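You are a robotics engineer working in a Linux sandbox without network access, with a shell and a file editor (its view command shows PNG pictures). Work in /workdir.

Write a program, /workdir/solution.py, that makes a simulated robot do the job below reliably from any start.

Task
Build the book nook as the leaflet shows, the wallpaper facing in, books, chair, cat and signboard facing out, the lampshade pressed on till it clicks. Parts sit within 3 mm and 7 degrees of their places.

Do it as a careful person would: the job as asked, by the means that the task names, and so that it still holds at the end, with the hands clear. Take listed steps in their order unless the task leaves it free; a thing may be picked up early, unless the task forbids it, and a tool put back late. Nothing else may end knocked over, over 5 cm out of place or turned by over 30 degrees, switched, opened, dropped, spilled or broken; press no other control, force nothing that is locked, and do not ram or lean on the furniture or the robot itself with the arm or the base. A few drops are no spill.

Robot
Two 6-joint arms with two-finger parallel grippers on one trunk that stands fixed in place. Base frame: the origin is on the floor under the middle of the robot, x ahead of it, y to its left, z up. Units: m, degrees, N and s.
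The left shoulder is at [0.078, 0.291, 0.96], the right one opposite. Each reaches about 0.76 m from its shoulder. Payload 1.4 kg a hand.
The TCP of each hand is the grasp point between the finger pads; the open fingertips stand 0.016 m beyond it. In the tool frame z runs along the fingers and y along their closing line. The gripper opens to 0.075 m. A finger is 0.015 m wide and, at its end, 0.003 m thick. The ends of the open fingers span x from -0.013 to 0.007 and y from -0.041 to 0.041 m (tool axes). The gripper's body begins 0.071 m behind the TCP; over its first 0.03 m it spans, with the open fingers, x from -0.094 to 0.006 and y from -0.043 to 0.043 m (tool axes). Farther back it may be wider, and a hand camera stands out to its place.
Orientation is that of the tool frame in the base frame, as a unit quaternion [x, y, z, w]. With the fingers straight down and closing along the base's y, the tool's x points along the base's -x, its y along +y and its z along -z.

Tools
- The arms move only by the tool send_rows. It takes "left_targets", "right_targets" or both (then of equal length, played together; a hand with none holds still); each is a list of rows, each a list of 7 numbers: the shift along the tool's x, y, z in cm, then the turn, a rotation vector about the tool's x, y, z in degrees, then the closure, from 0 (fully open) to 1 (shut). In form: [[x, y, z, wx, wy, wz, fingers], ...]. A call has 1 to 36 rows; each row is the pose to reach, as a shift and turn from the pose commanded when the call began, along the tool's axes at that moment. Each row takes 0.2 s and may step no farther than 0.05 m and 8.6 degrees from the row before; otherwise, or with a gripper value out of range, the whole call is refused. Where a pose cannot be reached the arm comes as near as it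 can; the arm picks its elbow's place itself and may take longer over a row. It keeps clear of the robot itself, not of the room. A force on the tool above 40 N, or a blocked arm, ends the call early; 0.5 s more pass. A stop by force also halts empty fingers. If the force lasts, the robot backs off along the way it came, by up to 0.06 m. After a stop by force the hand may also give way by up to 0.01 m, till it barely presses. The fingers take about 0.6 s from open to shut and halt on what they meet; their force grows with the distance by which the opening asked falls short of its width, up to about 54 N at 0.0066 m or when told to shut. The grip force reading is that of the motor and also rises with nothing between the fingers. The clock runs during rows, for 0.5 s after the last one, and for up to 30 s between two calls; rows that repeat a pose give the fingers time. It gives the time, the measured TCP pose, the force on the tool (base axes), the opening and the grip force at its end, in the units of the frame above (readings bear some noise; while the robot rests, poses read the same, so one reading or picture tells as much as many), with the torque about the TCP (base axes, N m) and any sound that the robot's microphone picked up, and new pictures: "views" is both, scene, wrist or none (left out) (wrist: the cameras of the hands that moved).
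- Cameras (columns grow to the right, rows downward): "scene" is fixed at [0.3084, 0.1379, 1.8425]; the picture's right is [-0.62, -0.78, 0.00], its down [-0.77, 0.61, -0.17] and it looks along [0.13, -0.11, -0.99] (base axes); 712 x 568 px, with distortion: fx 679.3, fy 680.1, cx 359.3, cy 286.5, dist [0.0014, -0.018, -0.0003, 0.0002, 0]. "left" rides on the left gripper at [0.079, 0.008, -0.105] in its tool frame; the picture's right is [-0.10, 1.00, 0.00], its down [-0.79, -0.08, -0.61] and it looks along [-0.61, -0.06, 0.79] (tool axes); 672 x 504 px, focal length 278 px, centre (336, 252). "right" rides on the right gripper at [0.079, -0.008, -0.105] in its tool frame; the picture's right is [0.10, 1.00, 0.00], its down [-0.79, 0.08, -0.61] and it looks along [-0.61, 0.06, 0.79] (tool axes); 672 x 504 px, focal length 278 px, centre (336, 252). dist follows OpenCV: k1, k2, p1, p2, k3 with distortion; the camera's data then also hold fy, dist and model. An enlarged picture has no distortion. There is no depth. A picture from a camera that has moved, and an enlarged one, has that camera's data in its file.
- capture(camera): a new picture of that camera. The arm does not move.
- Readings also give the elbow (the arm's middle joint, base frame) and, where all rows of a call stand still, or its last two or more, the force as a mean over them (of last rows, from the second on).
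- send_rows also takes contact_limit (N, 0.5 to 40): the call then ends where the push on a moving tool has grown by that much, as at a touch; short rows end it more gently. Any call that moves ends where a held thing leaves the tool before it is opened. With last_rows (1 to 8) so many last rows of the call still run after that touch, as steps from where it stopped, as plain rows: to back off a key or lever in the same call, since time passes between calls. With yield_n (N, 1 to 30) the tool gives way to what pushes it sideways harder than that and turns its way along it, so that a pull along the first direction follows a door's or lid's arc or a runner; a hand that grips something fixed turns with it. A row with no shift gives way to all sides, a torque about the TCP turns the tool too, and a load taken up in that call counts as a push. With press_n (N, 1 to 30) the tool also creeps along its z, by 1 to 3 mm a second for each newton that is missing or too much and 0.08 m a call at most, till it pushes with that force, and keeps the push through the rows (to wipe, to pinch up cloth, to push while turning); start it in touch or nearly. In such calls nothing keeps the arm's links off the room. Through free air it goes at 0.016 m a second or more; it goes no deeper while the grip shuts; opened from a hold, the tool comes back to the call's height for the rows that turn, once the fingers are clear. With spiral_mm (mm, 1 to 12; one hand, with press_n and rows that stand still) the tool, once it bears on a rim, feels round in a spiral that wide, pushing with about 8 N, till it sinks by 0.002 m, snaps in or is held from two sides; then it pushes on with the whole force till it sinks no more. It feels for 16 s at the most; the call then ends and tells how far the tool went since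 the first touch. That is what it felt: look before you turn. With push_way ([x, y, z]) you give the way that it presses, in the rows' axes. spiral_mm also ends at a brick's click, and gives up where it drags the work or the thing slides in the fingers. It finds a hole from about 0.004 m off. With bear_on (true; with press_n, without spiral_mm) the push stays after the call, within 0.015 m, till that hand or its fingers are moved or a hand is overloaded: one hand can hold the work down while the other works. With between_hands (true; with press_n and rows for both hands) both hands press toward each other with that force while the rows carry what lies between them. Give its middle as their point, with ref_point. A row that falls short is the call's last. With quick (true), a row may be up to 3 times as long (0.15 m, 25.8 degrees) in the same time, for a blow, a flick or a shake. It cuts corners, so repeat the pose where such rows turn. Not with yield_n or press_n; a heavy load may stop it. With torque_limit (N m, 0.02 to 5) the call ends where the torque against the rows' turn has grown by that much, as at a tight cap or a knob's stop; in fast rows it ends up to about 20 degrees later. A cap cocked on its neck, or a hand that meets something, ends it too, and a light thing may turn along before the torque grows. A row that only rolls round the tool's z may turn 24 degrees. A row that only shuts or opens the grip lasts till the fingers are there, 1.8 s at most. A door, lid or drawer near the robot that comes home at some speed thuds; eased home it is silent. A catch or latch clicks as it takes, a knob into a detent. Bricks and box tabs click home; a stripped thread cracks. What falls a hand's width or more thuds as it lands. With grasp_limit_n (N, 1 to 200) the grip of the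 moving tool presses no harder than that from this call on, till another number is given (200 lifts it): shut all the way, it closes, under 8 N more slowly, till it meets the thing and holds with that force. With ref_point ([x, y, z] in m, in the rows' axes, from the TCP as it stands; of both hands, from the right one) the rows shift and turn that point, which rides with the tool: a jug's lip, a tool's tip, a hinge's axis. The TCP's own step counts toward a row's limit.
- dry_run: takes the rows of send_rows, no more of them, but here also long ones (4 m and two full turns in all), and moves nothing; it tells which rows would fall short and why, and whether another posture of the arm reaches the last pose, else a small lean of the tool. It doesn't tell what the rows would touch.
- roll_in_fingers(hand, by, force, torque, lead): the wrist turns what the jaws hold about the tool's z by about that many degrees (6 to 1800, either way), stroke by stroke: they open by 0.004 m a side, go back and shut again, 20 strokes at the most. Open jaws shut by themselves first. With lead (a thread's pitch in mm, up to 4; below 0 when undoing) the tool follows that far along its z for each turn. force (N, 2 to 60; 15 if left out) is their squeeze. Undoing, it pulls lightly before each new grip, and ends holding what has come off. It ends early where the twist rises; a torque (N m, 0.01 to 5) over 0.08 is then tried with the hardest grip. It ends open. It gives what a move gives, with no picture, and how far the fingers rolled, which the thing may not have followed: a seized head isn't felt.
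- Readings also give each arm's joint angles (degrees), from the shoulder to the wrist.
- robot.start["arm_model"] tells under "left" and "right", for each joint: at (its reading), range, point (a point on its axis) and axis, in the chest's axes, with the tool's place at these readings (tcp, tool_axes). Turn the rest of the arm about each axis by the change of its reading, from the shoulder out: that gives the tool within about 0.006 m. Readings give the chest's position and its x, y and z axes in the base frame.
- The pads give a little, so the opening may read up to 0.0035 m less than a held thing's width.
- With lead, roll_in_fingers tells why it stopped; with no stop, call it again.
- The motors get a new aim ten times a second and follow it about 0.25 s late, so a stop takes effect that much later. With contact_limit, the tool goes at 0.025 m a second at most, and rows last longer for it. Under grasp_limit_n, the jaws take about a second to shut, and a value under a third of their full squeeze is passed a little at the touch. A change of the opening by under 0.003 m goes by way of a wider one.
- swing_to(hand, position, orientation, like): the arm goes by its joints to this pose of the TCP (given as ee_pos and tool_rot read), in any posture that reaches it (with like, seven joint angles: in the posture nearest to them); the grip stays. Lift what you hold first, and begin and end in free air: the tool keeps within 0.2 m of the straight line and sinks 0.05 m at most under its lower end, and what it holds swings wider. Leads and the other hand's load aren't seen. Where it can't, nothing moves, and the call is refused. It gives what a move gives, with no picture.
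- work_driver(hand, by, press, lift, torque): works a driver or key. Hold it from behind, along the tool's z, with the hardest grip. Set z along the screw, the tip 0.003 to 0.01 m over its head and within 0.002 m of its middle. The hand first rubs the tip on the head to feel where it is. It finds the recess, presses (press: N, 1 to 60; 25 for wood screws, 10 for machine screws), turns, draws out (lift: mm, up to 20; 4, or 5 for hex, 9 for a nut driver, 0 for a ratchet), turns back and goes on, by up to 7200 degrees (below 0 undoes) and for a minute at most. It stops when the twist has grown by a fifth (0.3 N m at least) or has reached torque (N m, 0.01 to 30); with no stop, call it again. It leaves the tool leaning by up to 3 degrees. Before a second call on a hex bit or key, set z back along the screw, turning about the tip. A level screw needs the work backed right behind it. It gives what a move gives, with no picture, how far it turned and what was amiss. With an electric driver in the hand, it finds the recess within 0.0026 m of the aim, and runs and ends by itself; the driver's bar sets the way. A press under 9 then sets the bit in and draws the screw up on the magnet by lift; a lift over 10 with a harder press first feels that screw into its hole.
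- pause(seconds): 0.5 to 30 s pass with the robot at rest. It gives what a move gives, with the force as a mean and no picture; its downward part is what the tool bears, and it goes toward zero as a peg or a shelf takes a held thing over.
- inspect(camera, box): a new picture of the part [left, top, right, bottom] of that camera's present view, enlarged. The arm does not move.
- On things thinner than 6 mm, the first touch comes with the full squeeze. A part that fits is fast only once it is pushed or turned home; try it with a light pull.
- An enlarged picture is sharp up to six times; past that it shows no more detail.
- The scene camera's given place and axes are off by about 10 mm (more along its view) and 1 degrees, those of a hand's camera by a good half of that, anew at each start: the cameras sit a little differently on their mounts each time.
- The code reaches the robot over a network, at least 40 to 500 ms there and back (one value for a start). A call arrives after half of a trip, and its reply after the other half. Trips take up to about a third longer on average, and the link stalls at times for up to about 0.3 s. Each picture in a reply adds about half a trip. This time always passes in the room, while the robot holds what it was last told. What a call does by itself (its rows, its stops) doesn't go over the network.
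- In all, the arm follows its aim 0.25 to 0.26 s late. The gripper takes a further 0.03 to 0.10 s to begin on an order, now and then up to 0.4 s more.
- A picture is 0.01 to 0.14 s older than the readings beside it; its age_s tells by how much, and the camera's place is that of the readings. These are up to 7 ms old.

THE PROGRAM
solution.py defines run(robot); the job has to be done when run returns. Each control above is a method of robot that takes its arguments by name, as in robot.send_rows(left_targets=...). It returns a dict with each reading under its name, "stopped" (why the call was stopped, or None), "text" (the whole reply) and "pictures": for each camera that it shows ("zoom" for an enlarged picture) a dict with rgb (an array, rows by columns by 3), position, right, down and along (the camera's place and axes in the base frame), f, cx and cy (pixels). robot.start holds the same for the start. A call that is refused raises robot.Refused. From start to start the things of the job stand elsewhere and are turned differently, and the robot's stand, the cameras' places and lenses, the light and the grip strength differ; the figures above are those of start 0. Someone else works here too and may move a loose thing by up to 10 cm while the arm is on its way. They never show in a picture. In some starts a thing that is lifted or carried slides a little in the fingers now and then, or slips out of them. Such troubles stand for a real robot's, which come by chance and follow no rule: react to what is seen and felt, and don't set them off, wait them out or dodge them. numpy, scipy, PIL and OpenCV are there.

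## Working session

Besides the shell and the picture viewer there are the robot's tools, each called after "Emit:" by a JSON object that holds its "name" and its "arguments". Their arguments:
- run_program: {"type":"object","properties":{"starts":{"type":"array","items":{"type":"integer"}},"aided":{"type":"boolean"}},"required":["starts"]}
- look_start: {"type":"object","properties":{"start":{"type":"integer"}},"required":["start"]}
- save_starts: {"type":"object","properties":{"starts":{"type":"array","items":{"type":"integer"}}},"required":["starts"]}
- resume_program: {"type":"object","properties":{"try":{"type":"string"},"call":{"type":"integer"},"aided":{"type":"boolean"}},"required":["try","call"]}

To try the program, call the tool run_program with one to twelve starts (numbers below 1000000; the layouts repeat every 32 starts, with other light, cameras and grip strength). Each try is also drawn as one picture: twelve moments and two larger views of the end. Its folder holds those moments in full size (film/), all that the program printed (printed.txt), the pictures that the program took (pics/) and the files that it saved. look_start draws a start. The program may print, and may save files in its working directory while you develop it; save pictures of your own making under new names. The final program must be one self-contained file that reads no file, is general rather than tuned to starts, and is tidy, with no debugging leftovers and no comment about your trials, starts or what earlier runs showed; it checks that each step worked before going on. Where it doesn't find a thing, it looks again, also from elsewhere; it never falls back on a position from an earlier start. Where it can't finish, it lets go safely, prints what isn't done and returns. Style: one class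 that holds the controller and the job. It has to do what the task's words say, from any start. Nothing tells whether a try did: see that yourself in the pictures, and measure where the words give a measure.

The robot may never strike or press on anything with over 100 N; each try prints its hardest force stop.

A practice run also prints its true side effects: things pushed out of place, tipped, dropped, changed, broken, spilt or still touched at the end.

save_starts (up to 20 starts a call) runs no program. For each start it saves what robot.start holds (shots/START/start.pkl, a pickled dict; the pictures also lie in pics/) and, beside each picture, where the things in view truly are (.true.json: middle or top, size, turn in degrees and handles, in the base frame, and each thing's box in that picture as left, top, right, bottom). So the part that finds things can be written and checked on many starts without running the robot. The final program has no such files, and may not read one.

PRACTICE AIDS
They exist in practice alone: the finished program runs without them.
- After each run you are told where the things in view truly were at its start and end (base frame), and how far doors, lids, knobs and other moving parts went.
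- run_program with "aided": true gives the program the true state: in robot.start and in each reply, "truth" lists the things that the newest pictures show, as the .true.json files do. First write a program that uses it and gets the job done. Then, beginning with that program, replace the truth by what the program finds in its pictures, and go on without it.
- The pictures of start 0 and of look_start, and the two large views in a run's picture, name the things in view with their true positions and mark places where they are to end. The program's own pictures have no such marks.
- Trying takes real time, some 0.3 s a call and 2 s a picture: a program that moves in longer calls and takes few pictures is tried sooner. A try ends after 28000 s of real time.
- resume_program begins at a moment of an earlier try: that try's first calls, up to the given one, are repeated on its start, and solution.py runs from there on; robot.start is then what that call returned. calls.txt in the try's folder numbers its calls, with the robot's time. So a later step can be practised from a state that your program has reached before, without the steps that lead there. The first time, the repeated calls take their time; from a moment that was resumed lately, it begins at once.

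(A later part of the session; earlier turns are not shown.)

```bash
cd /workdir; sed -n 1,520p src/job.py
```

```text
# ---------------------------------------------------------------- the job

SEARCH_ORDER = ["floor", "wall rack", "leaflet", "small rack", "back beam", "front beam", "armchair", "blue shelf",
                "green shelf", "red shelf", "table disc", "lampshade", "teapot", "footstool", "pot plant", "lamp stand",
                "table leg"]
MISTAKEN_TURNS = {"floor": 2, "wall rack": 4, "small rack": 2, "armchair": 4, "teapot": 12}
NEARBY = from_vectors(np.array(list(itertools.product((-4, -2, 0, 2, 4), (-4, -2, 0, 2, 4), (0,)))) * MM)
SLACK, PLAY = 5 * MM, np.array([0.5 * MM, 0.5 * MM, 0.2 * MM, 2.5 * RAD, 0.2 * RAD, 0.5 * RAD])
MOST_STEPS, MOST_TROUBLES, MOST_SLIDES = 120, 8, 6
SIDED = ("red shelf", "green shelf", "blue shelf", "armchair", "teapot")


class Trouble(Exception):
    """A step did not go as planned; perhaps a thing has to be searched for anew."""

    def __init__(self, text, lost=None):
        super().__init__(text)
        self.lost = lost


class BookNook:
    def __init__(self, robot):
        self.robot, self.belief, self.random = robot, Belief(), np.random.default_rng(0)
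        self.arms = [Arm(robot.start, side, self.belief) for side in ("left", "right")]
        self.scene = SceneCamera(robot.start, self.belief)
        self.things = {kind.name: Thing(kind, self.belief) for kind in kit()}
        self.floor, self.parts = self.things["floor"], list(self.things.values())[4:]
        self.rack, self.mat, self.unsure = self.things["wall rack"], None, set()
        self.site, self.home, self.berth, self.ready = None, None, None, False
        self.lost, self.ghosts, self.troubles, self.slides = set(), [], 0, 0

    # ------------------------------------------------------------ driving the arms

    def send(self, arm, aims, closure=None):
        """Plays rows to these poses, which are given as the motors read them."""
        arm.closure = arm.closure if closure is None else closure
        for first in range(0, len(aims), 36):
            rows = [[*(to_vector(inv(arm.aim) @ aim) * ROW).tolist(), arm.closure] for aim in aims[first:first + 36]]
            reply = self.robot.send_rows(**{arm.side + "_targets": rows})
            arm.note(reply)
            arm.aim = aims[first + len(rows) - 1]
            halted = reply["stopped"] or "out of reach" in reply["text"] and "out of reach"
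            if halted:
                arm.aim, arm.adrift = arm.forward(arm.angles + arm.lag), True
            if arm.load and arm.gap < max(arm.held_gap - 3 * MM, 1.5 * MM):
                raise Trouble(f"the {arm.load.name} left the hand", arm.load)
            if halted:
                raise Trouble(f"the {arm.side} arm stopped: {halted}")

    def swing(self, arm, aim):
        arm.note(self.robot.swing_to(hand=arm.side, position=aim[:3, 3].tolist(),
                                     orientation=Rotation.from_matrix(aim[:3, :3]).as_quat().tolist()))
        arm.aim, arm.adrift = aim, False

    def play(self, arm, angles, closure=None):
        """Sends rows to these aims of the joints, with more rows where a step is too long."""
        rows, last = [], arm.aim
        for aim in map(arm.forward, np.clip(angles, arm.limits[0] + 0.5 * RAD, arm.limits[1] - 0.5 * RAD)):
            way = to_vector(inv(last) @ aim)
            count = math.ceil(max(np.linalg.norm(way[:3]) / 0.045, np.linalg.norm(way[3:]) / (8.3 * RAD), 1e-6))
            rows += [blend(last, aim, (k + 1) / count) for k in range(count)]
            last = aim
        self.send(arm, rows, closure)

    def go(self, arm, target, step=0.012):
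        """A straight move through free air to a true pose."""
        start, here = arm.angles, arm.pose
        way = to_vector(inv(here) @ target)
        shares = eased(2 + math.ceil(max(np.linalg.norm(way[:3]) / step, np.linalg.norm(way[3:]) / (4 * RAD))))
        angles = arm.motor_angles(np.array([blend(here, target, share) for share in np.r_[0, shares]]))
        self.play(arm, angles + arm.lead(angles[-1], start))
        arm.learn_lag(start)

    def follow(self, arm, states, closure=None):
        """Goes through free air along these states, one in each row."""
        angles = np.r_[[arm.angles], arm.motor_angles(poses_of(states))]
        before = angles[np.maximum(np.arange(len(angles)) - 2, 0)]
        self.play(arm, (angles + arm.lead(angles, before))[1:], closure)
        arm.learn_lag(before[-1])

    def press(self, arm, stations, point, step):
        """Goes through true poses, each with the force that a point, given in the tool's frame, is to bear down with."""
        poses, forces = [arm.pose], [0.0]
        for target, force in stations:
            here, felt = poses[-1], forces[-1]
            turned = np.linalg.norm(to_vector(inv(here) @ target)[3:])
            count = math.ceil(max(math.dist(apply(here, point), apply(target, point)) / step, 0.06 * turned / step,
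                                  abs(force - felt) / 3, 1))
            poses += [blend(here, target, (k + 1) / count) for k in range(count)]
            forces += [felt + (force - felt) * (k + 1) / count for k in range(count)]
        angles, deeper = (arm.motor_angles(shift(z=-depth) @ np.array(poses)) for depth in (0, 1.5 * MM))
        rows = np.arange(len(angles))
        ways = angles[np.maximum(rows, 2).clip(0, rows[-1])] - angles[np.maximum(rows - 2, 0)]
        ways += (deeper - angles) * np.greater(forces, 0)[:, None]
        self.play(arm, angles + arm.lead(ways, 0) + [arm.bend(q, -force * UP, point) for q, force in zip(angles, forces)])
        self.belief.fade(arm.side + " slop", np.full(6, 0.7), np.full(6, 0.12 * RAD))

    def relax(self, arm):
        """Takes back all push, so that the hand stays where it is when it lets go."""
        aim, slack = arm.solve(arm.aim)[0], arm.angles + arm.lag
        self.play(arm, [(aim + slack) / 2, slack])

    def set_gap(self, arm, gap):
        self.send(arm, [arm.aim], float(np.clip(1 - gap / OPEN, 0, 1)))

    # ------------------------------------------------------------ seeing

    def bodies(self, without=()):
        return [thing.body for thing in self.things.values() if thing.known and thing not in without] + [ROBOT_STAND]

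    def with_load(self, thing):
        return [thing] + [part for part in self.parts if part.parent is thing]

    def free_arms(self):
        return [arm for arm in self.arms if not arm.load]

    def hands(self):
        return [body for arm in self.arms for body in arm.bodies]

    def picture(self, eye, points=None, rim=12):
        """A new view, enlarged to these points."""
        eye.lens.pose, low, high = eye.camera, np.zeros(2), eye.lens.size
        if points is not None:
            pixels = eye.lens.project(points)
            low, high = np.maximum(pixels.min(0) - rim, 0), np.minimum(pixels.max(0) + rim, eye.lens.size)
        half = np.clip(((high - low) / eye.lens.size).max(), 1 / 5, 1) * eye.lens.size / 2
        middle = np.clip((low + high) / 2, half, eye.lens.size - half)
        reply = self.robot.inspect(camera=eye.side, box=[int(v) for v in np.r_[middle - half, middle + half]])
        picture = reply["pictures"]["zoom"]
        if eye in self.arms:
            eye.locate(View(picture).given @ inv(eye.mount))
        if eye.balance is None:
            eye.balance = mat_balance(picture["rgb"])
        return View(picture, eye.camera, eye.balance)

    def expected(self, eye, thing):
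        """Derivative and covariance of a thing's pose as this camera sees it."""
        _, slope = self.belief.linear(lambda: inv(eye.camera) @ thing.pose, eye.eye_keys + thing.keys)
        return slope, self.belief.variance(slope) + np.diag(spread(0.1, 0.1, 0.05, 0.05) ** 2)

    def outline(self, eye, *things):
        """Points that a picture must take in to show these things wherever they may be."""
        points = []
        for thing in things:
            slack = 2.5 * np.sqrt(np.diag(self.expected(eye, thing)[1])[:3].max()) + 2 * MM
            middle = (thing.shape.low + thing.shape.high) / 2
            points.append(apply(thing.pose, thing.shape.corners + slack * np.sign(thing.shape.corners - middle)))
        return np.concatenate(points)

    def fit(self, eye, view, thing, more=np.zeros(6)):
        """Lays a thing onto a view, within what is known of its place and this much more."""
        view.pose, group = eye.camera, self.with_load(thing)
        prior = self.expected(eye, thing)[1] + np.diag(np.square(more))
        bodies = [one.body for one in group]
        fit = Fit(view, bodies, prior, in_line(view.eye, bodies, self.bodies(group) + self.hands()) + [BACKDROP])
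        return fit.search(int(np.clip(3 * blur_of(view, bodies, prior), 6, 90)))

    def colour(self, view, thing, motion):
        """How well the colours in a view agree with a thing after this motion; at most 0.6."""
        group = self.with_load(thing)
        colours = Colours(view, in_line(view.eye, [thing.body], self.bodies(group) + self.hands()))
        return min(colours.scores([Body(one.shape, motion @ one.pose) for one in group], count=250)[0][0], 0.6)

    def accept(self, eye, view, thing, fit):
        self.belief.learn(self.expected(eye, thing)[0], *with_model_error(fit, view.eye, thing.body))

    def see(self, eye, view, thing, *wider, enough=0.6):
        """Finds a thing in a view and learns from it. If it is not where expected, the wider spreads are tried.

        Walls that stand on it are found first, since they may lean in their slots.
        """
        for wall in self.with_load(thing)[1:]:
            if wall.name.endswith("wall"):
                self.see(eye, view, wall, PLAY, enough=0.75)
        best, used = self.fit(eye, view, thing), np.zeros(6)
        for more in wider:
            if best.support < 0.8:
                fit = self.fit(eye, view, thing, more)
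                if fit.support > best.support + 0.08:
                    best, used = fit, more
        if best.count < 25 or best.support < enough and (
                best.support < enough - 0.3 or best.support + self.colour(view, thing, best.motion) < enough + 0.2):
            return False
        thing.loosen(used)
        self.accept(eye, view, thing, best)
        return True

    def bearing(self, eye, thing, at):
        """What the colours in a view tell of a thing's pose: its direction and, roughly, its turn."""
        sight, size = unit(apply(inv(at), eye.camera[:3, 3])), np.ptp(thing.shape.corners, axis=0).max()
        information = np.zeros((6, 6))
        information[:3, :3] = (np.eye(3) - np.outer(sight, sight)) / (2 * MM + 0.02 * size) ** 2
        information[5, 5] = 1 / (2 * RAD + 5 * MM / size) ** 2
        return information

    def assume(self, eye, thing, at):
        """Takes a thing to stand on the table where this camera seems to show it."""
        thing.put(None, at, spread(100, 0.3, 0.05, 30 if thing.kind.symmetry else 0.05))
        self.belief.learn(self.expected(eye, thing)[0], self.bearing(eye, thing, at), np.zeros(6))

    def recognise(self, eye, view, thing, at):
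        """How well a view shows a thing near this pose, in the best of the turns that look alike, and its pose there."""
        count, found = MISTAKEN_TURNS.get(thing.name, 1), []
        for k in range(count):
            self.assume(eye, thing, at @ turn(2, 2 * math.pi * k / count))
            fit = self.fit(eye, view, thing)
            there = fit.motion @ thing.pose
            place = view.on_level(view.project(there[:3, 3]), at[2, 3])
            merit = (fit.count > 25) * (fit.support + self.colour(view, thing, fit.motion))
            found.append((merit, upright(*place, yaw_of(there))))
        thing.local = None
        return max(found, key=lambda entry: entry[0])

    def find(self, thing, eye, view):
        """Searches a whole view for a loose thing by its colours, and makes sure of it in enlarged views."""
        thing.local, view.pose = None, eye.camera
        group = [Body(one.shape, np.eye(4) if one is thing else one.relative) for one in self.with_load(thing)]
        colours, tried = Colours(view, self.bodies() + self.hands()), []
        for score, at in colours.search(group, thing.kind.symmetry, self.mat)[:3]:
            if score > 0.2 and not any(merit > 1.15 for merit, *_ in tried):
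                self.assume(eye, thing, at)
                zoom = self.picture(eye, self.outline(eye, *self.with_load(thing)))
                tried.append((*self.recognise(eye, zoom, thing, at), zoom))
        merit, at, zoom = max(tried, key=lambda entry: entry[0], default=(0, None, None))
        if merit > 0.85:
            self.assume(eye, thing, at)
            self.see(eye, zoom, thing, enough=0.3)
            self.unsure |= {thing.name} & set(SIDED)
        return thing.known

    def survey(self):
        """Finds with the fixed camera all that it shows."""
        view = self.picture(self.scene)
        self.mat = outline_of_mat(view)
        for thing in self.things.values():
            thing.local = None
        for name, (rack, x, y) in RACKED.items():
            self.things[name].put(self.things[rack], shift(x * MM, y * MM), spread(0.4, 0.2, 0.5, 0.3))
        for name in SEARCH_ORDER:
            self.find(self.things[name], self.scene, view)

    def see_fingers(self, arm):
        """Finds where the hand's camera truly sits from the open fingers in its picture."""
        body = arm.bodies[0]
        view = self.picture(arm, apply(body.pose, grid((-10, 10), (-55, 55), (-35, 28), pitch=200)))
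        slope = self.belief.linear(lambda: inv(arm.camera) @ arm.pose, arm.eye_keys)[1]
        fit = Fit(view, [body], self.belief.variance(slope) + np.diag(spread(0.3, 0.3, 0.1, 0.1) ** 2)).search(60)
        if fit.support > 0.6:
            weaken = np.linalg.inv(np.eye(6) + fit.evidence @ np.diag(spread(0.5, 0.5, 1.5, 1.5) ** 2))
            self.belief.learn(slope, weaken @ fit.evidence, weaken @ (fit.evidence + fit.prior) @ fit.vector)
        return fit.support > 0.6

    def viewpoints(self, arm, middle, ground):
        """Poses near a point that the empty hand can take at ease, well above this height."""
        states = np.r_[middle[:2], ground, math.atan2(*(middle - arm.base)[1::-1]), 0] + self.random.uniform(
            (-0.3, -0.28, 0.04, -1.9, -0.3), (0.15, 0.28, 0.2, 1.9, 0.8), (6000, 5))
        poses = poses_of(states)
        _, joints, stretch = arm.solve(poses)
        poses = poses[(joints > 8 * RAD) & (stretch > 15 * MM) & (states[:, 0] > 0.25)][:900]
        return poses[Room(self.bodies() + self.ghosts, ground).clearance(poses, self.hand_cloud(arm, OPEN)) > 0.025]

    def shown(self, arm, poses, points, room):
        """For each pose of the hand and each point, whether the hand's camera would show it."""
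        cameras = poses @ arm.mount
        x, y, z = np.einsum("nji,nkj->ink", cameras[:, :3, :3], points - cameras[:, None, :3, 3])
        shown = (np.abs(x) < 0.8 * z) & (y < -0.12 * z) & (y > -0.7 * z)
        i, k = np.nonzero(shown)
< truncated lines 270-292 >
...impse(self, eye, view, thing):
        """Learns from the colours alone where a view shows a thing, if that is only roughly known."""
        view.pose = eye.camera
        slope, covariance = self.expected(eye, thing)
        if blur_of(view, [thing.body], covariance) > 12:
            colours = Colours(view, self.hands())
            score, at = colours.align([Body(thing.shape, np.eye(4))], thing.pose, 2 * covariance, 1600, 9)
            information = self.bearing(eye, thing, at) + np.diag(spread(10, 10, 3, 3) ** -2.0)
            if score > 0.3:
                self.belief.learn(slope, information, information @ to_vector(inv(thing.pose) @ at))

    def face(self, part):
        """Takes a hand to where its camera sees a part well from before or behind, and tells which."""
        low, high = part.shape.low, part.shape.high
        middle, room = apply(part.pose, (0, 0, high[2] / 2)), Room(self.bodies([part]))
        faces, options = apply(part.pose, [(0, low[1], high[2] / 2), (0, high[1], high[2] / 2)]), []
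        for arm in self.free_arms():
            poses = self.viewpoints(arm, middle, TABLE_Z + 0.03)
            sight = (poses @ arm.mount)[:, :3, 3] - middle
            facing = unit(sight) @ part.pose[:3, 1]
            shown = self.shown(arm, poses, faces, room)[np.arange(len(poses)), np.int32(facing > 0)]
            merit = shown * np.minimum(np.abs(facing), 0.6) / np.maximum(np.linalg.norm(sight, axis=1), 0.17)
            options += [(merit[k], arm, poses[k]) for k in np.argsort(-merit)[:1]]
        _, arm, target = max(options, key=lambda option: option[0])
        self.travel(arm, target, OPEN)
        return arm

    def examine(self, part):
        """Tells from close by which way a part faces."""
        arm = self.face(part)
        view = self.picture(arm, self.outline(arm, part), 25)
        merit, at = self.recognise(arm, view, part, part.pose)
        self.assume(arm, part, at)
        if merit < 0.75:
            raise Trouble(f"the {part.name} is not where it was", part)
        self.see(arm, view, part, enough=0.3)
        if part.name.endswith("shelf") and not books_in_front(view, part.pose):
            self.assume(arm, part, part.pose @ turn(2, math.pi))
            self.see(arm, view, part, enough=0.3)
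        self.unsure.discard(part.name)

    def review(self):
        """Makes sure with the fixed camera that the loose things stand where they are believed to, or finds them anew."""
        self.park(*self.arms)
        view = self.picture(self.scene)
        loose = [thing for thing in self.things.values() if not thing.parent and not thing.seated]
        for thing in [thing for thing in loose if thing.known]:
            group = self.with_load(thing)
            score, seen = Colours(view, self.bodies(group) + self.hands()).scores([one.body for one in group], NEARBY)
            if thing in self.lost or seen.mean() > 0.5 and score.max() < 0.22:
                self.ghosts += [one.body for one in group]
                thing.local = None
        self.lost = set()
        missing = [thing for thing in map(self.things.get, SEARCH_ORDER) if not thing.known]
        self.explore([thing for thing in missing if not self.find(thing, self.scene, view)], view)
        self.ghosts = [body for body in self.ghosts if not self.things[body.name].known]

    def explore(self, missing, view):
        """Searches with the hands' cameras, first where the fixed camera does not see."""
        if not missing:
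            return
        spots = np.stack(np.meshgrid(np.arange(0.25, 0.8, 0.04), np.arange(-0.6, 0.75, 0.04), TABLE_Z + 0.01), -1).reshape(-1, 3)
        room = Room(self.bodies())
        spots = spots[(inside(self.mat, spots) > -0.03) & room.in_sight(spots + UP, spots)]
        seen = view.inside(view.project(spots), 10) & (cast(view.eye, unit(spots - view.eye), self.bodies() + self.hands())[0] == np.inf)
        wanted = np.where(seen, 0.05, 1.0)
        options = [(arm, self.viewpoints(arm, arm.base + (0.45, 0, 0), TABLE_Z + 0.12)[:150]) for arm in self.free_arms()]
        shown = [self.shown(arm, poses, spots, room) & (np.linalg.norm(spots - poses[:, None, :3, 3], axis=2) < 0.38)
                 for arm, poses in options]
        for _ in range(8):
            side = int(np.argmax([(some @ wanted).max() for some in shown]))
            (arm, poses), k = options[side], np.argmax(shown[side] @ wanted)
            wanted[shown[side][k]] *= 0.02
            self.travel(arm, poses[k], OPEN)
            view = self.picture(arm)
            missing = [thing for thing in missing if not self.find(thing, arm, view)]
            if not missing:
                return

    def get_to_know(self):
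        """Finds all things, and the errors of the arms and cameras."""
        for arm in self.arms:
            self.swing(arm, tool_pose(arm.base + (0.22, arm.base[1] / 3, 0.06), arm.base[1], 0.1))
            self.follow(arm, paced(np.array([state_of(arm.pose, arm), arm.rest]), MARGINS[-1]), closure=0.0)
        for _ in range(3):
            self.survey()
            if self.floor.known:
                before = inv(self.scene.camera) @ self.floor.pose
                learnt = all([self.calibrate(arm) for arm in self.arms])
                self.park(*self.arms)
                view = self.picture(self.scene, self.outline(self.scene, self.floor))
                fit = self.fit(self.scene, view, self.floor, spread(3, 0, 0, 1))
                after = fit.motion @ self.floor.pose
                moved = view.project(apply(after, self.floor.shape.corners)) - view.project(
                    apply(self.scene.camera @ before, self.floor.shape.corners))
                if learnt and fit.support > 0.6 and np.abs(moved).max() < 5:
                    self.mat = outline_of_mat(self.picture(self.scene))
                    return self.review()
            for eye in self.arms + [self.scene]:
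                eye.forget()
        raise Trouble("the floor plate cannot be seen well enough")

    # ------------------------------------------------------------ planning

    def seat(self, part):
        """Where a part belongs: its place on the floor plate, shifted with the parts that carry it."""
        under = [self.things[name] for name in part.kind.on]
        shifts = [apply(one.relative @ inv(one.kind.seat), (*one.kind.seat[:2, 3], part.kind.seat[2, 3])) - one.kind.seat[:3, 3]
                  for one in under if one.seated]
        return self.floor.pose @ shift(*np.mean(shifts or [np.zeros(3)], 0)[:2]) @ part.kind.seat

    def nook(self, part, site):
        """The nook as it will stand at this site when a part's turn comes."""
        return [Body(self.floor.shape, site)] + [Body(one.shape, site @ (one.relative if one.seated else one.kind.seat))
                                                 for one in self.parts[:self.parts.index(part)]]

    def outlook(self, part, site):
        """All that will stand about when a part's turn comes."""
        return self.nook(part, site) + self.bodies([self.floor] + self.parts[:self.parts.index(part) + 1])

    def hold_costs(self, part, at, others, taking=True, reach=True):
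        """For each arm and each hold, how hard it is to take the part at this pose or to put it there."""
        kind, tools = part.kind, at @ part.kind.holds
        costs = np.where(kind.square | taking, kind.costs / 2 + (kind.skews + part.mishaps) * taking, np.inf)
        if reach:
            costs += [reach_costs(arm, at, kind.holds, LIFT if taking else kind.way_in) for arm in self.arms]
        some = np.isfinite(costs).any(0)
        gaps = np.minimum(kind.spans[some] + 2 * (SLACK if taking else SLACK - MM), OPEN)
        costs[:, some] += room_costs(self.arms[0], tools[some], gaps, others, Body(part.shape, at))[0]
        return costs

    def take_cost(self, part):
        return self.hold_costs(part, part.pose, self.bodies([part])).min()

    def transfer(self, part, at, skewed=False):
        """The cost, the arm and the hold of the best way to take a part from where it is to this pose."""
        kind, others = part.kind, self.bodies([part])
        costs = self.hold_costs(part, part.pose, others) + np.where(kind.square | skewed, 0, np.inf)
        costs += kind.by_family(self.hold_costs(part, at, others, False))[:, kind.families]
        side, k = np.unravel_index(np.argmin(costs), costs.shape)
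        return costs[side, k], self.arms[side], k

    def reach_table(self, kind, places, some, path=LIFT):
        """For each arm, each of these places of a part and some of its holds, the cost of reaching it."""
        costs = np.full((2, len(places), len(kind.holds)), np.inf, np.float32)
        for first in range(0, len(places), 100):
            batch = slice(first, first + 100)
            costs[:, batch, some] = [reach_costs(arm, places[batch, None], kind.holds[some], path) for arm in self.arms]
        return costs

    def lane(self, board, goal):
        """The floor plate or a rack at some places on its way to this pose."""
        return [Body(board.shape, blend(board.pose, goal, share)) for share in np.linspace(0, 1, 6)]

    def in_lane(self, site):
        """The things that are in the way if the floor plate is slid to this site."""
        outlines = [footprint(body) for body in self.lane(self.floor, site)]
        return [thing for thing in self.things.values() if thing is not self.floor and not thing.parent
                for outline in [footprint(thing.body)] if math.dist(outline.mean(0), site[:2, 3]) < 0.45
                and any(distance_between(outline, one) < margin * MM for one, margin in zip(outlines[1:], (5, 7, 7, 7, 14)))]

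    def berths(self, homeward, others=()):
        """The wall rack's pose and those to which it can be slid, anywhere near or back to its own place, with the costs."""
        rack, handle, steps = self.rack, self.things["clock wall"], range(-36, 37, 12)
        if homeward:
            berths = around(self.home, steps, steps, range(-21, 22, 7))
            berths = berths[np.linalg.norm(berths[:, :2, 3] - self.home[:2, 3], axis=1) < 39 * MM]
        else:
            berths = around(rack.pose, range(-120, 41, 20), range(-30, 260, 30), range(-75, 76, 15))
        room = Room(self.bodies(self.with_load(rack)) + list(others))
        least = min(4 * MM, room.clearance(rack.pose[None], rack.kind.cloud)[0])
        berths = berths[(inside(self.mat, corners_at(berths, rack.shape)).min(1) > -10 * MM) & (drag_costs(rack.pose, berths) < np.inf)]
        ways = np.array([to_vector(inv(rack.pose) @ berth) for berth in berths]).reshape(-1, 6)
        for share in np.linspace(1, 0, 8, endpoint=False):
            ways = ways[room.clearance(rack.pose @ from_vectors(share * ways), rack.kind.cloud) >= least]
        berths = rack.pose @ from_vectors(np.r_[np.zeros((1, 6)), ways])
        grasps = (self.hold_costs(handle, handle.pose, self.bodies([handle]))[:, None]
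                  + self.reach_table(handle.kind, berths @ handle.relative, handle.kind.costs < np.inf))
        costs = DETOUR + np.minimum(grasps.min((0, 2)), 20 * DETOUR) + drag_costs(rack.pose, berths)
        costs[0] = 5 * DETOUR if homeward and is_off(rack.pose, self.home, 44, 26) else 0
        return berths, costs

    def choose_site(self):
        """Where to build, so that each part can be taken to its seat and few things have to be moved."""
        here, kind = self.floor.pose, self.floor.kind
        sites = around(upright(0, 0, here[2, 3], yaw_of(here)), range(380, 530, 20), range(-80, 190, 25),
                       (0, -12, 12, -28, 28, -45, 45, -65, 65, -90, 90))
        sites = np.r_[[here], sites[inside(self.mat, corners_at(sites, kind.shape)).min(1) > 3 * MM]]
        slides = self.hold_costs(self.floor, here, self.bodies([self.floor]))[:, None] + self.reach_table(kind, sites, kind.coarse)
        totals = 5 + slides.min((0, 2)) + [np.linalg.norm(to_vector(inv(here) @ site) * (10, 10, 0, 0, 0, 2)) for site in sites]
        totals[0], berths = 0, [self.berths(homeward) for homeward in (False, True)]
        for count, part in enumerate(sorted(self.parts, key=lambda part: part.name not in RACKED)):
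            kind = part.kind
            if count == len(RACKED):
                totals[1:] += [sum(DETOUR if thing in self.parts else np.inf for thing in self.in_lane(site))
                               if total < totals.min() + 30 else np.inf for site, total in zip(sites[1:], totals[1:])]
                sites, totals = sites[np.isfinite(totals)], totals[np.isfinite(totals)]
            if part.parent is self.rack:
                places, costs = berths[part.name == "clock wall"]
                takes = (self.reach_table(kind, places @ part.relative, kind.coarse) + costs[:, None] / 2).min(1)
            else:
                takes = self.hold_costs(part, part.pose, self.bodies([part, self.floor] + self.with_load(self.rack)))
            takes = np.minimum(kind.by_family(takes), np.inf if part.name in RACKED else DETOUR)
            puts = kind.by_family(self.reach_table(kind, sites @ kind.seat, kind.coarse, kind.way_in)
                                  + self.hold_costs(part, here @ kind.seat, self.nook(part, here), False, False)[:, None])
            totals += np.minimum((takes[:, None] + puts).min((0, 2)), 10 * DETOUR)
        return sites[np.argmin(totals)]

    def choose_berth(self, first):
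        """Where to slide the wall rack to, so that this wall can be had, and perhaps the next and the parts around."""
        rack, handle, walls = self.rack, self.things["clock wall"], self.with_load(self.rack)[1:]
        homeward = first is handle
        berths, costs = self.berths(homeward, [] if self.ready else self.lane(self.floor, self.site))
        costs[1:] += [np.linalg.norm(to_vector(inv(self.home) @ berth) * (10, 10, 0, 0, 0, 1.5)) for berth in berths[1:]]
        for wall in [handle] if homeward else [wall for wall in walls if wall is not handle]:
            kind = wall.kind
            puts = kind.by_family(self.hold_costs(wall, self.site @ kind.seat, self.nook(wall, self.site), False))
            takes = kind.by_family(self.reach_table(kind, berths @ wall.relative, kind.coarse) + kind.costs / 2)
            costs += np.minimum((takes + puts[:, None]).min((0, 2)), 10 * DETOUR if wall is first else 2 * DETOUR)
        near = [part for part in self.parts[:self.parts.index(handle)] if not part.seated
                and math.dist(part.pose[:3, 3], rack.pose[:3, 3]) < 0.25]

        def total(k):
            there = [Body(one.shape, berths[k] @ inv(rack.pose) @ one.pose, one.name) for one in [rack] + walls]
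            bodies = {body.name: body for body in self.bodies() + there}
            return costs[k] + sum(min(self.hold_costs(part, bodies[part.name].pose, [
                body for body in bodies.values() if body.name != part.name]).min(), 8 * DETOUR) for part in near)

        order, tried = list(np.argsort(costs)), []
```

```bash
cd /workdir; sed -n 268,294p src/job.py; echo ......; sed -n 520,760p src/job.py
```

```text
        shown = (np.abs(x) < 0.8 * z) & (y < -0.12 * z) & (y > -0.7 * z)
        i, k = np.nonzero(shown)
        shown[i, k] = room.in_sight(cameras[i, :3, 3], points[k])
        return shown

    def calibrate(self, arm):
        """Learns an arm's errors from views of the floor plate out of very different postures."""
        middle = self.floor.pose[:3, 3]
        poses = self.viewpoints(arm, middle, TABLE_Z + 0.14)
        poses = poses[self.shown(arm, poses, middle[None], Room(self.bodies([self.floor])))[:, 0]]
        distance = np.linalg.norm((poses @ arm.mount)[:, :3, 3] - middle, axis=1)
        poses = poses[distance < np.percentile(distance, 70)]
        q, chosen, fingers, views = arm.solve(poses)[0], [], False, 0
        for _ in range(5):
            apart = np.linalg.norm((q[:, None] - q[chosen]) * (3, 2, 1.5, 1.5, 1.5, 0.7), axis=2).min(1, initial=9)
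            chosen.append(int(np.argmax(apart)))
        for k in sorted(chosen, key=lambda k: q[k, 5]):
            self.travel(arm, poses[k], OPEN)
            view = self.picture(arm, self.outline(arm, self.floor) if views else None)
            fingers = fingers or self.see_fingers(arm)
            self.glimpse(arm, view, self.floor)
            views += self.see(arm, view, self.floor)
        return fingers and views >= 3

    def glimpse(self, eye, view, thing):
        """Learns from the colours alone where a view shows a thing, if that is only roughly known."""
        view.pose = eye.camera
......
        order, tried = list(np.argsort(costs)), []
        while order and len(tried) < 7:
            tried.append(order[0])
            order = [k for k in order if math.dist(berths[k][:3, 3], berths[tried[-1]][:3, 3]) > 45 * MM]
        return berths[min(tried, key=total)]

    def spots(self, part):
        """Free places on the table for a part, with a cost for those that are far, tight or before a far part."""
        kind, yaws = part.kind, np.arange(0, 360 / part.kind.symmetry, 30) if part.kind.symmetry else [0]
        spots = np.array([upright(x, y, TABLE_Z - kind.shape.low[2], yaw * RAD) for x in np.arange(0.28, 0.64, 0.03)
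                          for y in np.arange(-0.5, 0.72, 0.03) for yaw in yaws])
        spots = spots[inside(self.mat, corners_at(spots, kind.shape)).min(1) > 12 * MM]
        kept_free = self.lane(self.floor, self.site) + self.lane(self.rack, self.home)
        free = Room(self.bodies([part]) + kept_free).clearance(spots, kind.cloud * (1, 1, 0))
        spots, free = spots[free > 17 * MM], free[free > 17 * MM]
        costs = 2 * np.linalg.norm(spots[:, :3, 3] - part.pose[:3, 3], axis=1) + 40 * (MARGINS[-1] - free)
        for one, arm in itertools.product(self.parts, self.arms):
            if one is not part and not one.parent and one.known and 0.56 < math.dist(one.pose[:2, 3], arm.base[:2]) < 0.72:
                out = unit(one.pose[:2, 3] - arm.base[:2])
                along, across = ((one.pose[:2, 3] - spots[:, :2, 3]) @ np.c_[out, out[::-1] * (1, -1)]).T
                costs += 3 * ((along > 0) & (along < 0.19) & (np.abs(across) < 0.06 + kind.shape.high[0]))
        return spots, costs

    def choose_spot(self, part):
        """The cost and the pose of a spot to which a part can be taken now, and from there to its seat later."""
        kind, (spots, extra) = part.kind, self.spots(part)
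        now, later = self.bodies([part]), self.outlook(part, self.site)
        takes = kind.by_family(self.hold_costs(part, part.pose, now))
        puts = kind.by_family(self.hold_costs(part, self.site @ kind.seat, later, False))

        def total(first, second):
            return (takes[:, None] + first).min((0, 2)) + (puts[:, None] + second).min((0, 2))

        table = kind.by_family(self.reach_table(kind, spots, kind.coarse))
        rough, best = total(table, table) + extra, (np.inf, None)
        for k in np.argsort(rough)[:40]:
            if rough[k] + 1 < best[0]:
                first, second = (kind.by_family(self.hold_costs(part, spots[k], others, False))[:, None] for others in (now, later))
                best = min(best, (total(first, second)[0] + extra[k], spots[k]), key=lambda entry: entry[0])
        return best

    def easiest(self, arm, places, extra=0.0):
        """The number of the place at which the held part, as it lies in the hand, is easiest to put."""
        tools = places @ inv(arm.load.relative)
        costs = reach_costs(arm, places, inv(arm.load.relative)) + extra
        some = np.argsort(costs)[:60]
        gaps = np.full(len(some), round(arm.gap + 2 * SLACK - MM, 3))
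        return some[np.argmin(costs[some] + np.minimum(room_costs(arm, tools[some], gaps, self.bodies([arm.load]))[0], 20))]

    # ------------------------------------------------------------ moving

    def hand_cloud(self, arm, gap):
        cloud = [finger_cloud(round(gap, 3)), palm_cloud(round(gap, 3))]
        if arm.load:
            cloud.append(apply(arm.load.relative, arm.load.kind.cloud))
        return np.concatenate(cloud)

    def push(self, arm, thing, stations, point=(0, 0, 0), step=0.003):
        """Takes a held thing through poses, pressing down on each with a force at a point of the thing."""
        self.press(arm, [(at @ inv(thing.relative), force) for at, force in stations], apply(thing.relative, point), step)

    def travel(self, arm, target, gap=None):
        """Takes the hand and its load to a pose in free air; the other arm makes room."""
        self.park(*[other for other in self.arms if other is not arm])
        self.move(arm, state_of(target, arm), gap)

    def move(self, arm, goal, gap=None):
        if arm.adrift:
            self.swing(arm, arm.forward(arm.angles + arm.lag))
        cloud = self.hand_cloud(arm, max(gap or 0, arm.gap))
        way = find_way(arm, Room(self.bodies([arm.load]) + self.ghosts, TABLE_Z), cloud, state_of(arm.pose, arm), goal)
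        if way is None:
            raise Trouble(f"there is no free way for the {arm.side} hand")
        self.follow(arm, way, None if gap is None else 1 - gap / OPEN)

    def park(self, *arms):
        for arm in arms:
            if math.dist(arm.pose[:3, 3], arm.rest[:3]) > 0.06:
                self.move(arm, arm.rest)

    # ------------------------------------------------------------ handling

    def glance(self, arm, thing, *wider):
        """Finds a thing anew from close by, and first the rack or floor plate on which it stands."""
        view = self.picture(arm, self.outline(arm, thing), 90 if thing.parent else 40)
        if thing.parent:
            self.see(arm, view, thing.parent, *wider)
        return self.see(arm, view, thing, *([PLAY] if thing.parent else wider))

    def sight(self, arm, thing):
        if not self.glance(arm, thing, spread(5, 0, 0, 4 * bool((thing.parent or thing).kind.symmetry))):
            raise Trouble(f"the {thing.name} is not where it was", thing.parent or thing)

    def look(self, arm, part):
        """Finds the part in the hand, the floor plate and what the part is to stand on, all in one view."""
        view = self.picture(arm, self.outline(arm, part), 90)
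        if not self.see(arm, view, self.floor, spread(4, 0, 0, 2), spread(20, 0, 0, 6)):
            raise Trouble("the floor plate is not where it was", self.floor)
        for name in part.kind.on:
            self.see(arm, view, self.things[name], PLAY)
        part.loosen(spread(0.1, 0.1, 0.2, 0.1 * bool(part.kind.symmetry)))
        self.see(arm, view, part, spread(2.5, 2.5, 6, 3 * bool(part.kind.symmetry)))

    def rise(self, tool, thing):
        """How far the hand must go up from a pose in which it holds a thing for the fingers to clear it."""
        return max(apply(thing.pose, thing.shape.corners)[:, 2].max() - apply(tool, FINGER_END)[:, 2].min(), 0) + 13 * MM

    def take(self, arm, thing, k):
        """Grips a thing with one of its holds."""
        kind, grip, hold, side = thing.kind, thing.kind.grips[k], thing.kind.holds[k], self.arms.index(arm)
        planned, narrow = thing.pose @ hold, min(kind.spans[k] + 2 * SLACK, OPEN)
        free = room_costs(arm, planned[None], np.array([narrow]), self.bodies([thing]))[1][0]
        thing.mishaps[side, k] += 1
        self.travel(arm, shift(z=self.rise(planned, thing)) @ planned, min(narrow + np.clip(free - 4 * MM, 0, 8 * MM), OPEN))
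        self.sight(arm, thing)
        if math.dist(planned[:3, 3], (thing.pose @ hold)[:3, 3]) > 8 * MM:
            raise Trouble(f"the {thing.name} has moved")
        self.go(arm, thing.pose @ hold)
        self.glance(arm, thing)
        if math.dist(arm.pose[:3, 3], (thing.pose @ hold)[:3, 3]) > 2 * MM:
            self.go(arm, thing.pose @ hold)
        if thing is self.floor:
            self.press(arm, [(thing.pose @ hold, 2)], TIP, 0.003)
        self.set_gap(arm, 0)
        if not max(grip.width - 5 * MM, 1.5 * MM) < arm.gap < max(grip.width, kind.spans[k]) + 4 * MM:
            self.set_gap(arm, narrow)
            self.go(arm, shift(z=self.rise(arm.pose, thing)) @ arm.pose)
            raise Trouble(f"the fingers missed the {thing.name}")
        arm.load, arm.held_gap, arm.snapped, thing.seated, thing.mishaps[:] = thing, min(arm.gap, grip.width), False, False, 0
        thing.hand_over(arm)
        self.square_up(arm, thing, grip)

    def square_up(self, arm, thing, grip):
        """Allows for the fingers having centred and turned a thing. A skewed hand may have turned it only partly."""
        axis = np.cross(thing.relative[:3, :3] @ turn(2, grip.heading * RAD)[:3, 1], (0, 1, 0))
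        point, before = apply(thing.relative, grip.point), thing.local
        thing.loosen(np.array([0.4 + abs(grip.skew) / 12, 0.8, 0.4, 15, 20, 15 + abs(grip.skew)]) * MM, thing.relative[:3, :3].T)
        options = [shift(point[0], 0, point[2]) @ from_vector(np.r_[0, 0, 0, share * math.asin(np.linalg.norm(axis)) * unit(axis)])
                   @ shift(*-point) @ before for share in np.linspace(1, 0, 1 + abs(grip.skew) // 6)]
        view, supports = self.picture(arm, self.outline(arm, thing), 60) if grip.skew else None, []
        for thing.local in options:
            supports.append(view and self.fit(arm, view, thing).support)
        thing.local = options[np.argmax(supports)]

    def lift(self, arm, part):
        self.go(arm, shift(z=24 * MM) @ arm.pose)
        self.see(arm, self.picture(arm, self.outline(arm, part), 20), part, spread(2.5, 2.5, 6, 3 * bool(part.kind.symmetry)))

    def let_go(self, arm, parent):
        """Opens the hand without a jolt and takes it up and clear."""
        thing, arm.load = arm.load, None
        thing.hand_over(parent)
        self.set_gap(arm, arm.gap + 2 * SLACK)
        self.go(arm, shift(z=self.rise(arm.pose, thing)) @ arm.pose)

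    def set_down(self, arm, spots, costs):
        """Stands the held part on the table, at the best of these spots."""
        part = arm.load
        spots = (spots[:, None] @ part.kind.turns).reshape(-1, 4, 4)
        spot = spots[self.easiest(arm, spots, np.repeat(costs, len(part.kind.turns)))]
        self.travel(arm, shift(z=20 * MM) @ spot @ inv(part.relative))
        part.loosen(spread(0.1, 0.1, 0.2, 0.1 * bool(part.kind.symmetry)))
        self.see(arm, self.picture(arm, self.outline(arm, part), 20), part, spread(2.5, 2.5, 6, 3 * bool(part.kind.symmetry)))
        self.push(arm, part, [(spot, 0), (spot, 1.5)], step=0.005)
        self.relax(arm)
        self.let_go(arm, None)
        part.settle()
        self.sight(arm, part)

    def hindrance(self, part):
        """A loose part that had better be moved before this one is taken, if there is one."""
        near = [one for one in self.parts if one is not part and not one.parent
                and math.dist(one.pose[:3, 3], part.pose[:3, 3]) < 0.25]
        fixed = self.bodies([part] + near)
        costs = self.hold_costs(part, part.pose, fixed)
        some = np.isfinite(costs)
        extras = np.array([self.hold_costs(part, part.pose, fixed + [one.body])[some] - costs[some] for one in near])
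        if extras.size:
            extras = extras[:, np.argmin(costs[some] + np.minimum(extras, 4).sum(0))]
            options = [(self.take_cost(one), k) for k, one in enumerate(near) if extras[k] > 4]
            return near[min(options)[1]] if options else None

    def bring_out(self, part, waiting=()):
        """Takes a part to a handy spot; or first one of the parts that hinder that."""
        other = self.take_cost(part) > DETOUR and self.hindrance(part)
        if other and other not in waiting:
            return self.bring_out(other, [*waiting, part])
        self.stow(part, self.choose_spot(part)[1])

    def stow(self, part, spot):
        if spot is None:
            raise Trouble(f"the {part.name} is out of reach")
        _, arm, k = self.transfer(part, spot, skewed=True)
        self.take(arm, part, k)
        self.lift(arm, part)
        angles = np.array([0, -13, 13, -26, 26])
        self.set_down(arm, around(spot, [0], [0], angles), np.abs(angles) / 13)

    def slide(self, board, handle, goal):
        """Slides the floor plate or a rack over the table, holding it by a handle that stands on it."""
        there = goal @ inv(board.pose) @ handle.pose
        costs = self.hold_costs(handle, handle.pose, self.bodies([handle]))
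        costs += [reach_costs(arm, there, handle.kind.holds) for arm in self.arms]
        side, k = np.unravel_index(np.argmin(costs), costs.shape)
        if costs[side, k] == np.inf:
            raise Trouble(f"the {board.name} is out of reach")
        arm, place = self.arms[side], handle.relative
        self.take(arm, handle, k)
        if handle is not board:
            board.put(arm, handle.relative @ inv(place), spread(2, 1, 1, 1))
        try:
            self.drag(arm, board, goal)
        finally:
            board.hand_over(None)
            if handle is not board:
                handle.put(board, place, spread(0.4, 0.2, 1, 0.3))
            board.settle()
            self.let_go(arm, None if handle is board else board)
        self.sight(arm, board)

    def drag(self, arm, board, goal):
        """Draws a held board to a pose in stages, as long as its handle stays upright."""
        start, way = board.pose, to_vector(inv(board.pose) @ goal)
        stages = math.ceil(max(np.linalg.norm(way[:3]) / 0.045, abs(way[5]) / (18 * RAD), 1))
        for stage in range(1, stages + 3):
            self.push(arm, board, [(board.pose, 1), (blend(start, goal, min(stage / stages, 1)), 1)], step=0.006)
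            self.relax(arm)
            board.loosen(spread(2, 1, 1.5, 2))
            view = self.picture(arm, self.outline(arm, board, arm.load))
            if not all(self.see(arm, view, thing, spread(15, 0, 4, 8)) for thing in dict.fromkeys((board, arm.load))):
                return
            if not is_off(board.pose, goal, 5, 3) or tilt_of(arm.load.pose) > 5 * RAD:
                return

    # ------------------------------------------------------------ mounting

    def above(self, arm, place, height):
        """The held part's pose at a height on its way down to a place."""
        return arm.descent(place @ inv(arm.load.relative), place[:3, 3])(height) @ place

    def line_up(self, arm, part, place, height):
```

```bash
cd /workdir; sed -n 760,960p src/job.py
```

```text
    def line_up(self, arm, part, place, height):
        """Brings the held part to a height above a place, coming down anew until it is close enough."""
        for attempt in range(3):
            if attempt:
                self.go(arm, self.above(arm, place(), height + 12 * MM) @ inv(part.relative))
            self.go(arm, self.above(arm, place(), height) @ inv(part.relative), 0.007)
            self.look(arm, part)
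            miss = part.pose[:3, 3] - place()[:3, 3]
            if np.linalg.norm(miss[:2]) < 1.8 * MM and miss[2] > height - 3 * MM:
                return

    def height(self, part):
        return apply(inv(self.seat(part)), part.pose[:3, 3])[2]

    def onto_pegs(self, arm, part, seat):
        """Lowers a part over its pegs."""
        self.line_up(arm, part, seat, (PEG + 5) * MM)
        self.push(arm, part, [(self.above(arm, seat(), (PEG + 1.5) * MM), 0), (seat(), 0), (seat(), 3)])

    def into_slots(self, arm, part, seat):
        """Sets a plate down aslant just short of its slots, draws it across till it drops in, and rights it."""
        def at(*where):
            return seat() @ slanted(part.kind.outward, *where)

        self.line_up(arm, part, lambda: at(-1.6, TAB, 6), 5 * MM)
        self.push(arm, part, [(self.above(arm, at(-1.6, TAB, 6), 1.5 * MM), 0), (at(-1.6, 7, 6), 0.5), (at(3, 6, 6), 1),
                              (at(5, 5, 6, 2), 1), (at(6, 5, 6, -2), 1), (at(4, 3, 3, 2), 1.5), (at(2, 1, 0, -1), 2),
                              (at(0, 0, -0.5), 4), (at(0, 0, 0), 4)], (0, 0, -TAB * MM), 1.2 * MM)

    def onto_tabs(self, arm, part, seat):
        """Draws the low end of a slanting beam over one wall's tab, and then the other end over the other's."""
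        def at(along, height, slant):
            return seat() @ shift((along - 75) * MM, 0, height * MM) @ turn(1, -slant * RAD) @ shift(75 * MM)

        self.line_up(arm, part, lambda: at(-2, 8, 3), 5 * MM)
        self.push(arm, part, [(at(-2, 6, 3), 0.5), (at(6, 3, 3), 1), (at(3, 2, 0), 1.5), (at(-8, 2, -1), 1.5),
                              (at(3, 0, 0), 3), (at(0, 0, 0), 4)], step=1.2 * MM)

    def click(self, arm, part):
        """Presses the lampshade harder and harder till it clicks."""
        seat = part.pose
        for force in (8, 12, 16, 20):
            if not arm.snapped:
                self.push(arm, part, [(seat, force)])
        self.relax(arm)

    def mount(self, arm, part):
        """Sets the held part into its seat and lets go of it."""
        turned = part.kind.turns[self.easiest(arm, self.seat(part) @ part.kind.turns)]
        way = self.into_slots if part.name in RACKED else self.onto_tabs if part.name.endswith("beam") else self.onto_pegs
        if not arm.snapped or part.name != "lampshade":
            place = self.seat(part) @ shift(y=13 * MM * part.name.endswith("wall")) @ turned
            self.travel(arm, self.above(arm, place, part.kind.depth + 17 * MM) @ inv(part.relative))
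            self.look(arm, part)
            for offset in (0, 0, 0, 1.5, -1.5, 0, 3, -3):
                aside = shift(*offset * MM * unit(arm.pose[:3, 0] * (1, 1, 0)))
                way(arm, part, lambda: aside @ self.seat(part) @ turned)
                self.relax(arm)
                self.floor.loosen(spread(0.4, 0, 0, 0.2))
                self.look(arm, part)
                if part.name == "lampshade" and self.height(part) < 3.7 * MM:
                    self.click(arm, part)
                if arm.snapped if part.name == "lampshade" else self.height(part) < 0.45 * part.kind.depth:
                    break
                self.go(arm, shift(z=16 * MM) @ arm.pose)
            else:
                raise Trouble(f"the {part.name} does not go into its seat")
        self.let_go(arm, self.floor)
        self.approve(arm, part)

    def approve(self, arm, part):
        """Checks that a part has stayed in its seat, if need be in a second view from elsewhere."""
        free, fast = bool(part.kind.symmetry), arm.snapped and part.name == "lampshade"
        turned = min(part.kind.turns, key=lambda T: abs(yaw_of(inv(part.pose) @ self.seat(part) @ T)))
        for again in (False, True):
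            part.put(self.floor, inv(self.floor.pose) @ self.seat(part) @ turned, spread(0.5, 0.15, 0.5, 0.8 * free + 0.05))
            arm = self.face(part) if again else arm
            view = self.picture(arm, self.outline(arm, part), 90)
            self.see(arm, view, self.floor, spread(4, 0, 0, 2))
            seen = self.see(arm, view, part, spread(3, 3, 5, 5 * free), enough=0.5)
            miss = to_vector(inv(self.floor.pose @ part.kind.seat @ turned) @ part.pose)
            part.seated = fast or seen and np.linalg.norm(miss[:3]) < 2.5 * MM and np.linalg.norm(miss[3:5 + free]) < 5 * RAD
            if part.seated:
                self.troubles = 0
                return
        raise Trouble(f"the {part.name} is not in its seat", None if seen else part)

    # ------------------------------------------------------------ the order of work

    def prepare(self):
        """One step toward having the floor plate in easy reach and all parts where they can be had later."""
        if self.site is None:
            self.home = self.rack.pose
            self.site = self.choose_site()
            self.berth = self.choose_berth(self.things["window wall"])
        if is_off(self.rack.pose, self.berth, 10, 6) and self.slides < MOST_SLIDES / 2:
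            self.slides += 1
            return self.slide(self.rack, self.things["clock wall"], self.berth)
        if is_off(self.floor.pose, self.site, 12, 6):
            options = [(*self.choose_spot(thing), thing) for thing in self.in_lane(self.site) if thing in self.parts]
            if not options:
                return self.slide(self.floor, self.floor, self.site)
            cost, spot, part = min(options, key=lambda option: option[0])
            if cost == np.inf:
                raise Trouble("there is no room for the floor plate")
            return self.stow(part, spot)
        for part in self.parts:
            if not part.parent and self.hold_costs(part, part.pose, self.outlook(part, self.floor.pose)).min() > DETOUR:
                if self.take_cost(part) < DETOUR or self.hindrance(part):
                    return self.bring_out(part)
        self.ready = True

    def step(self):
        """Does the next thing that has to be done."""
        part = next(part for part in self.parts if not part.seated)
        for one in [self.floor] + self.parts:
            if not one.known:
                raise Trouble(f"the {one.name} cannot be found")
        for arm in self.arms:
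            if arm.load is part and self.ready and (part.name in RACKED or self.troubles % 3 or arm.snapped):
                return self.mount(arm, part)
            if arm.load:
                return self.set_down(arm, *self.spots(arm.load))
        if self.unsure:
            return self.examine(self.things[min(self.unsure)])
        if not self.ready:
            return self.prepare()
        self.site = self.floor.pose
        cost, arm, k = self.transfer(part, self.seat(part))
        astray = part.name == "clock wall" and is_off(self.rack.pose, self.home, 44, 26)
        if part.parent is self.rack and (astray or cost > 2 * DETOUR) and self.slides < MOST_SLIDES:
            berth = self.choose_berth(part)
            if is_off(self.rack.pose, berth, 10, 6):
                self.slides += 1
                return self.slide(self.rack, self.things["clock wall"], berth)
        if cost > DETOUR + 2 and not part.parent:
            if self.take_cost(part) > DETOUR and self.hindrance(part):
                return self.bring_out(part)
            detour, spot = self.choose_spot(part)
            if detour + 3 < cost:
                return self.stow(part, spot)
        if cost == np.inf:
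            raise Trouble(f"the {part.name} is out of reach")
        self.take(arm, part, k)
        self.lift(arm, part)
        self.mount(arm, part)

    def recover(self):
        """Backs off after a trouble and finds out how things stand."""
        for thing in self.lost:
            thing.hand_over(None)
        for arm in self.arms:
            arm.load = None if arm.load in self.lost else arm.load
            if math.dist(arm.pose[:3, 3], arm.rest[:3]) > 0.06:
                self.go(arm, shift(z=20 * MM) @ arm.pose)
        self.review()

    def work(self):
        """Goes on step by step till all parts sit, or till troubles keep coming with no headway."""
        troubled = False
        for _ in range(MOST_STEPS):
            if self.troubles > MOST_TROUBLES or all(part.seated for part in self.parts):
                return
            try:
                if troubled:
                    self.recover()
                troubled = False
                self.step()
            except (Trouble, self.robot.Refused) as trouble:
                print("Trouble:", trouble)
                self.troubles, troubled = self.troubles + 1, True
                self.lost |= {getattr(trouble, "lost", None)} - {None}

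    def finish(self):
        """Sets down what a hand still holds, takes both hands clear and tells how far the job has got."""
        for arm in self.arms:
            try:
                if arm.load and arm.load not in self.lost:
                    self.set_down(arm, *self.spots(arm.load))
                arm.load = None
                self.park(arm)
            except (Trouble, self.robot.Refused) as trouble:
                print("Trouble:", trouble)
        left = [part.name for part in self.parts if not part.seated]
        print(f"Not done: {', '.join(left)}." if left else "The book nook is built.")

    def build(self):
        try:
            self.get_to_know()
            self.work()
        except (Trouble, self.robot.Refused) as trouble:
            print("Trouble:", trouble)
        self.finish()


def run(robot):
    BookNook(robot).build()
```

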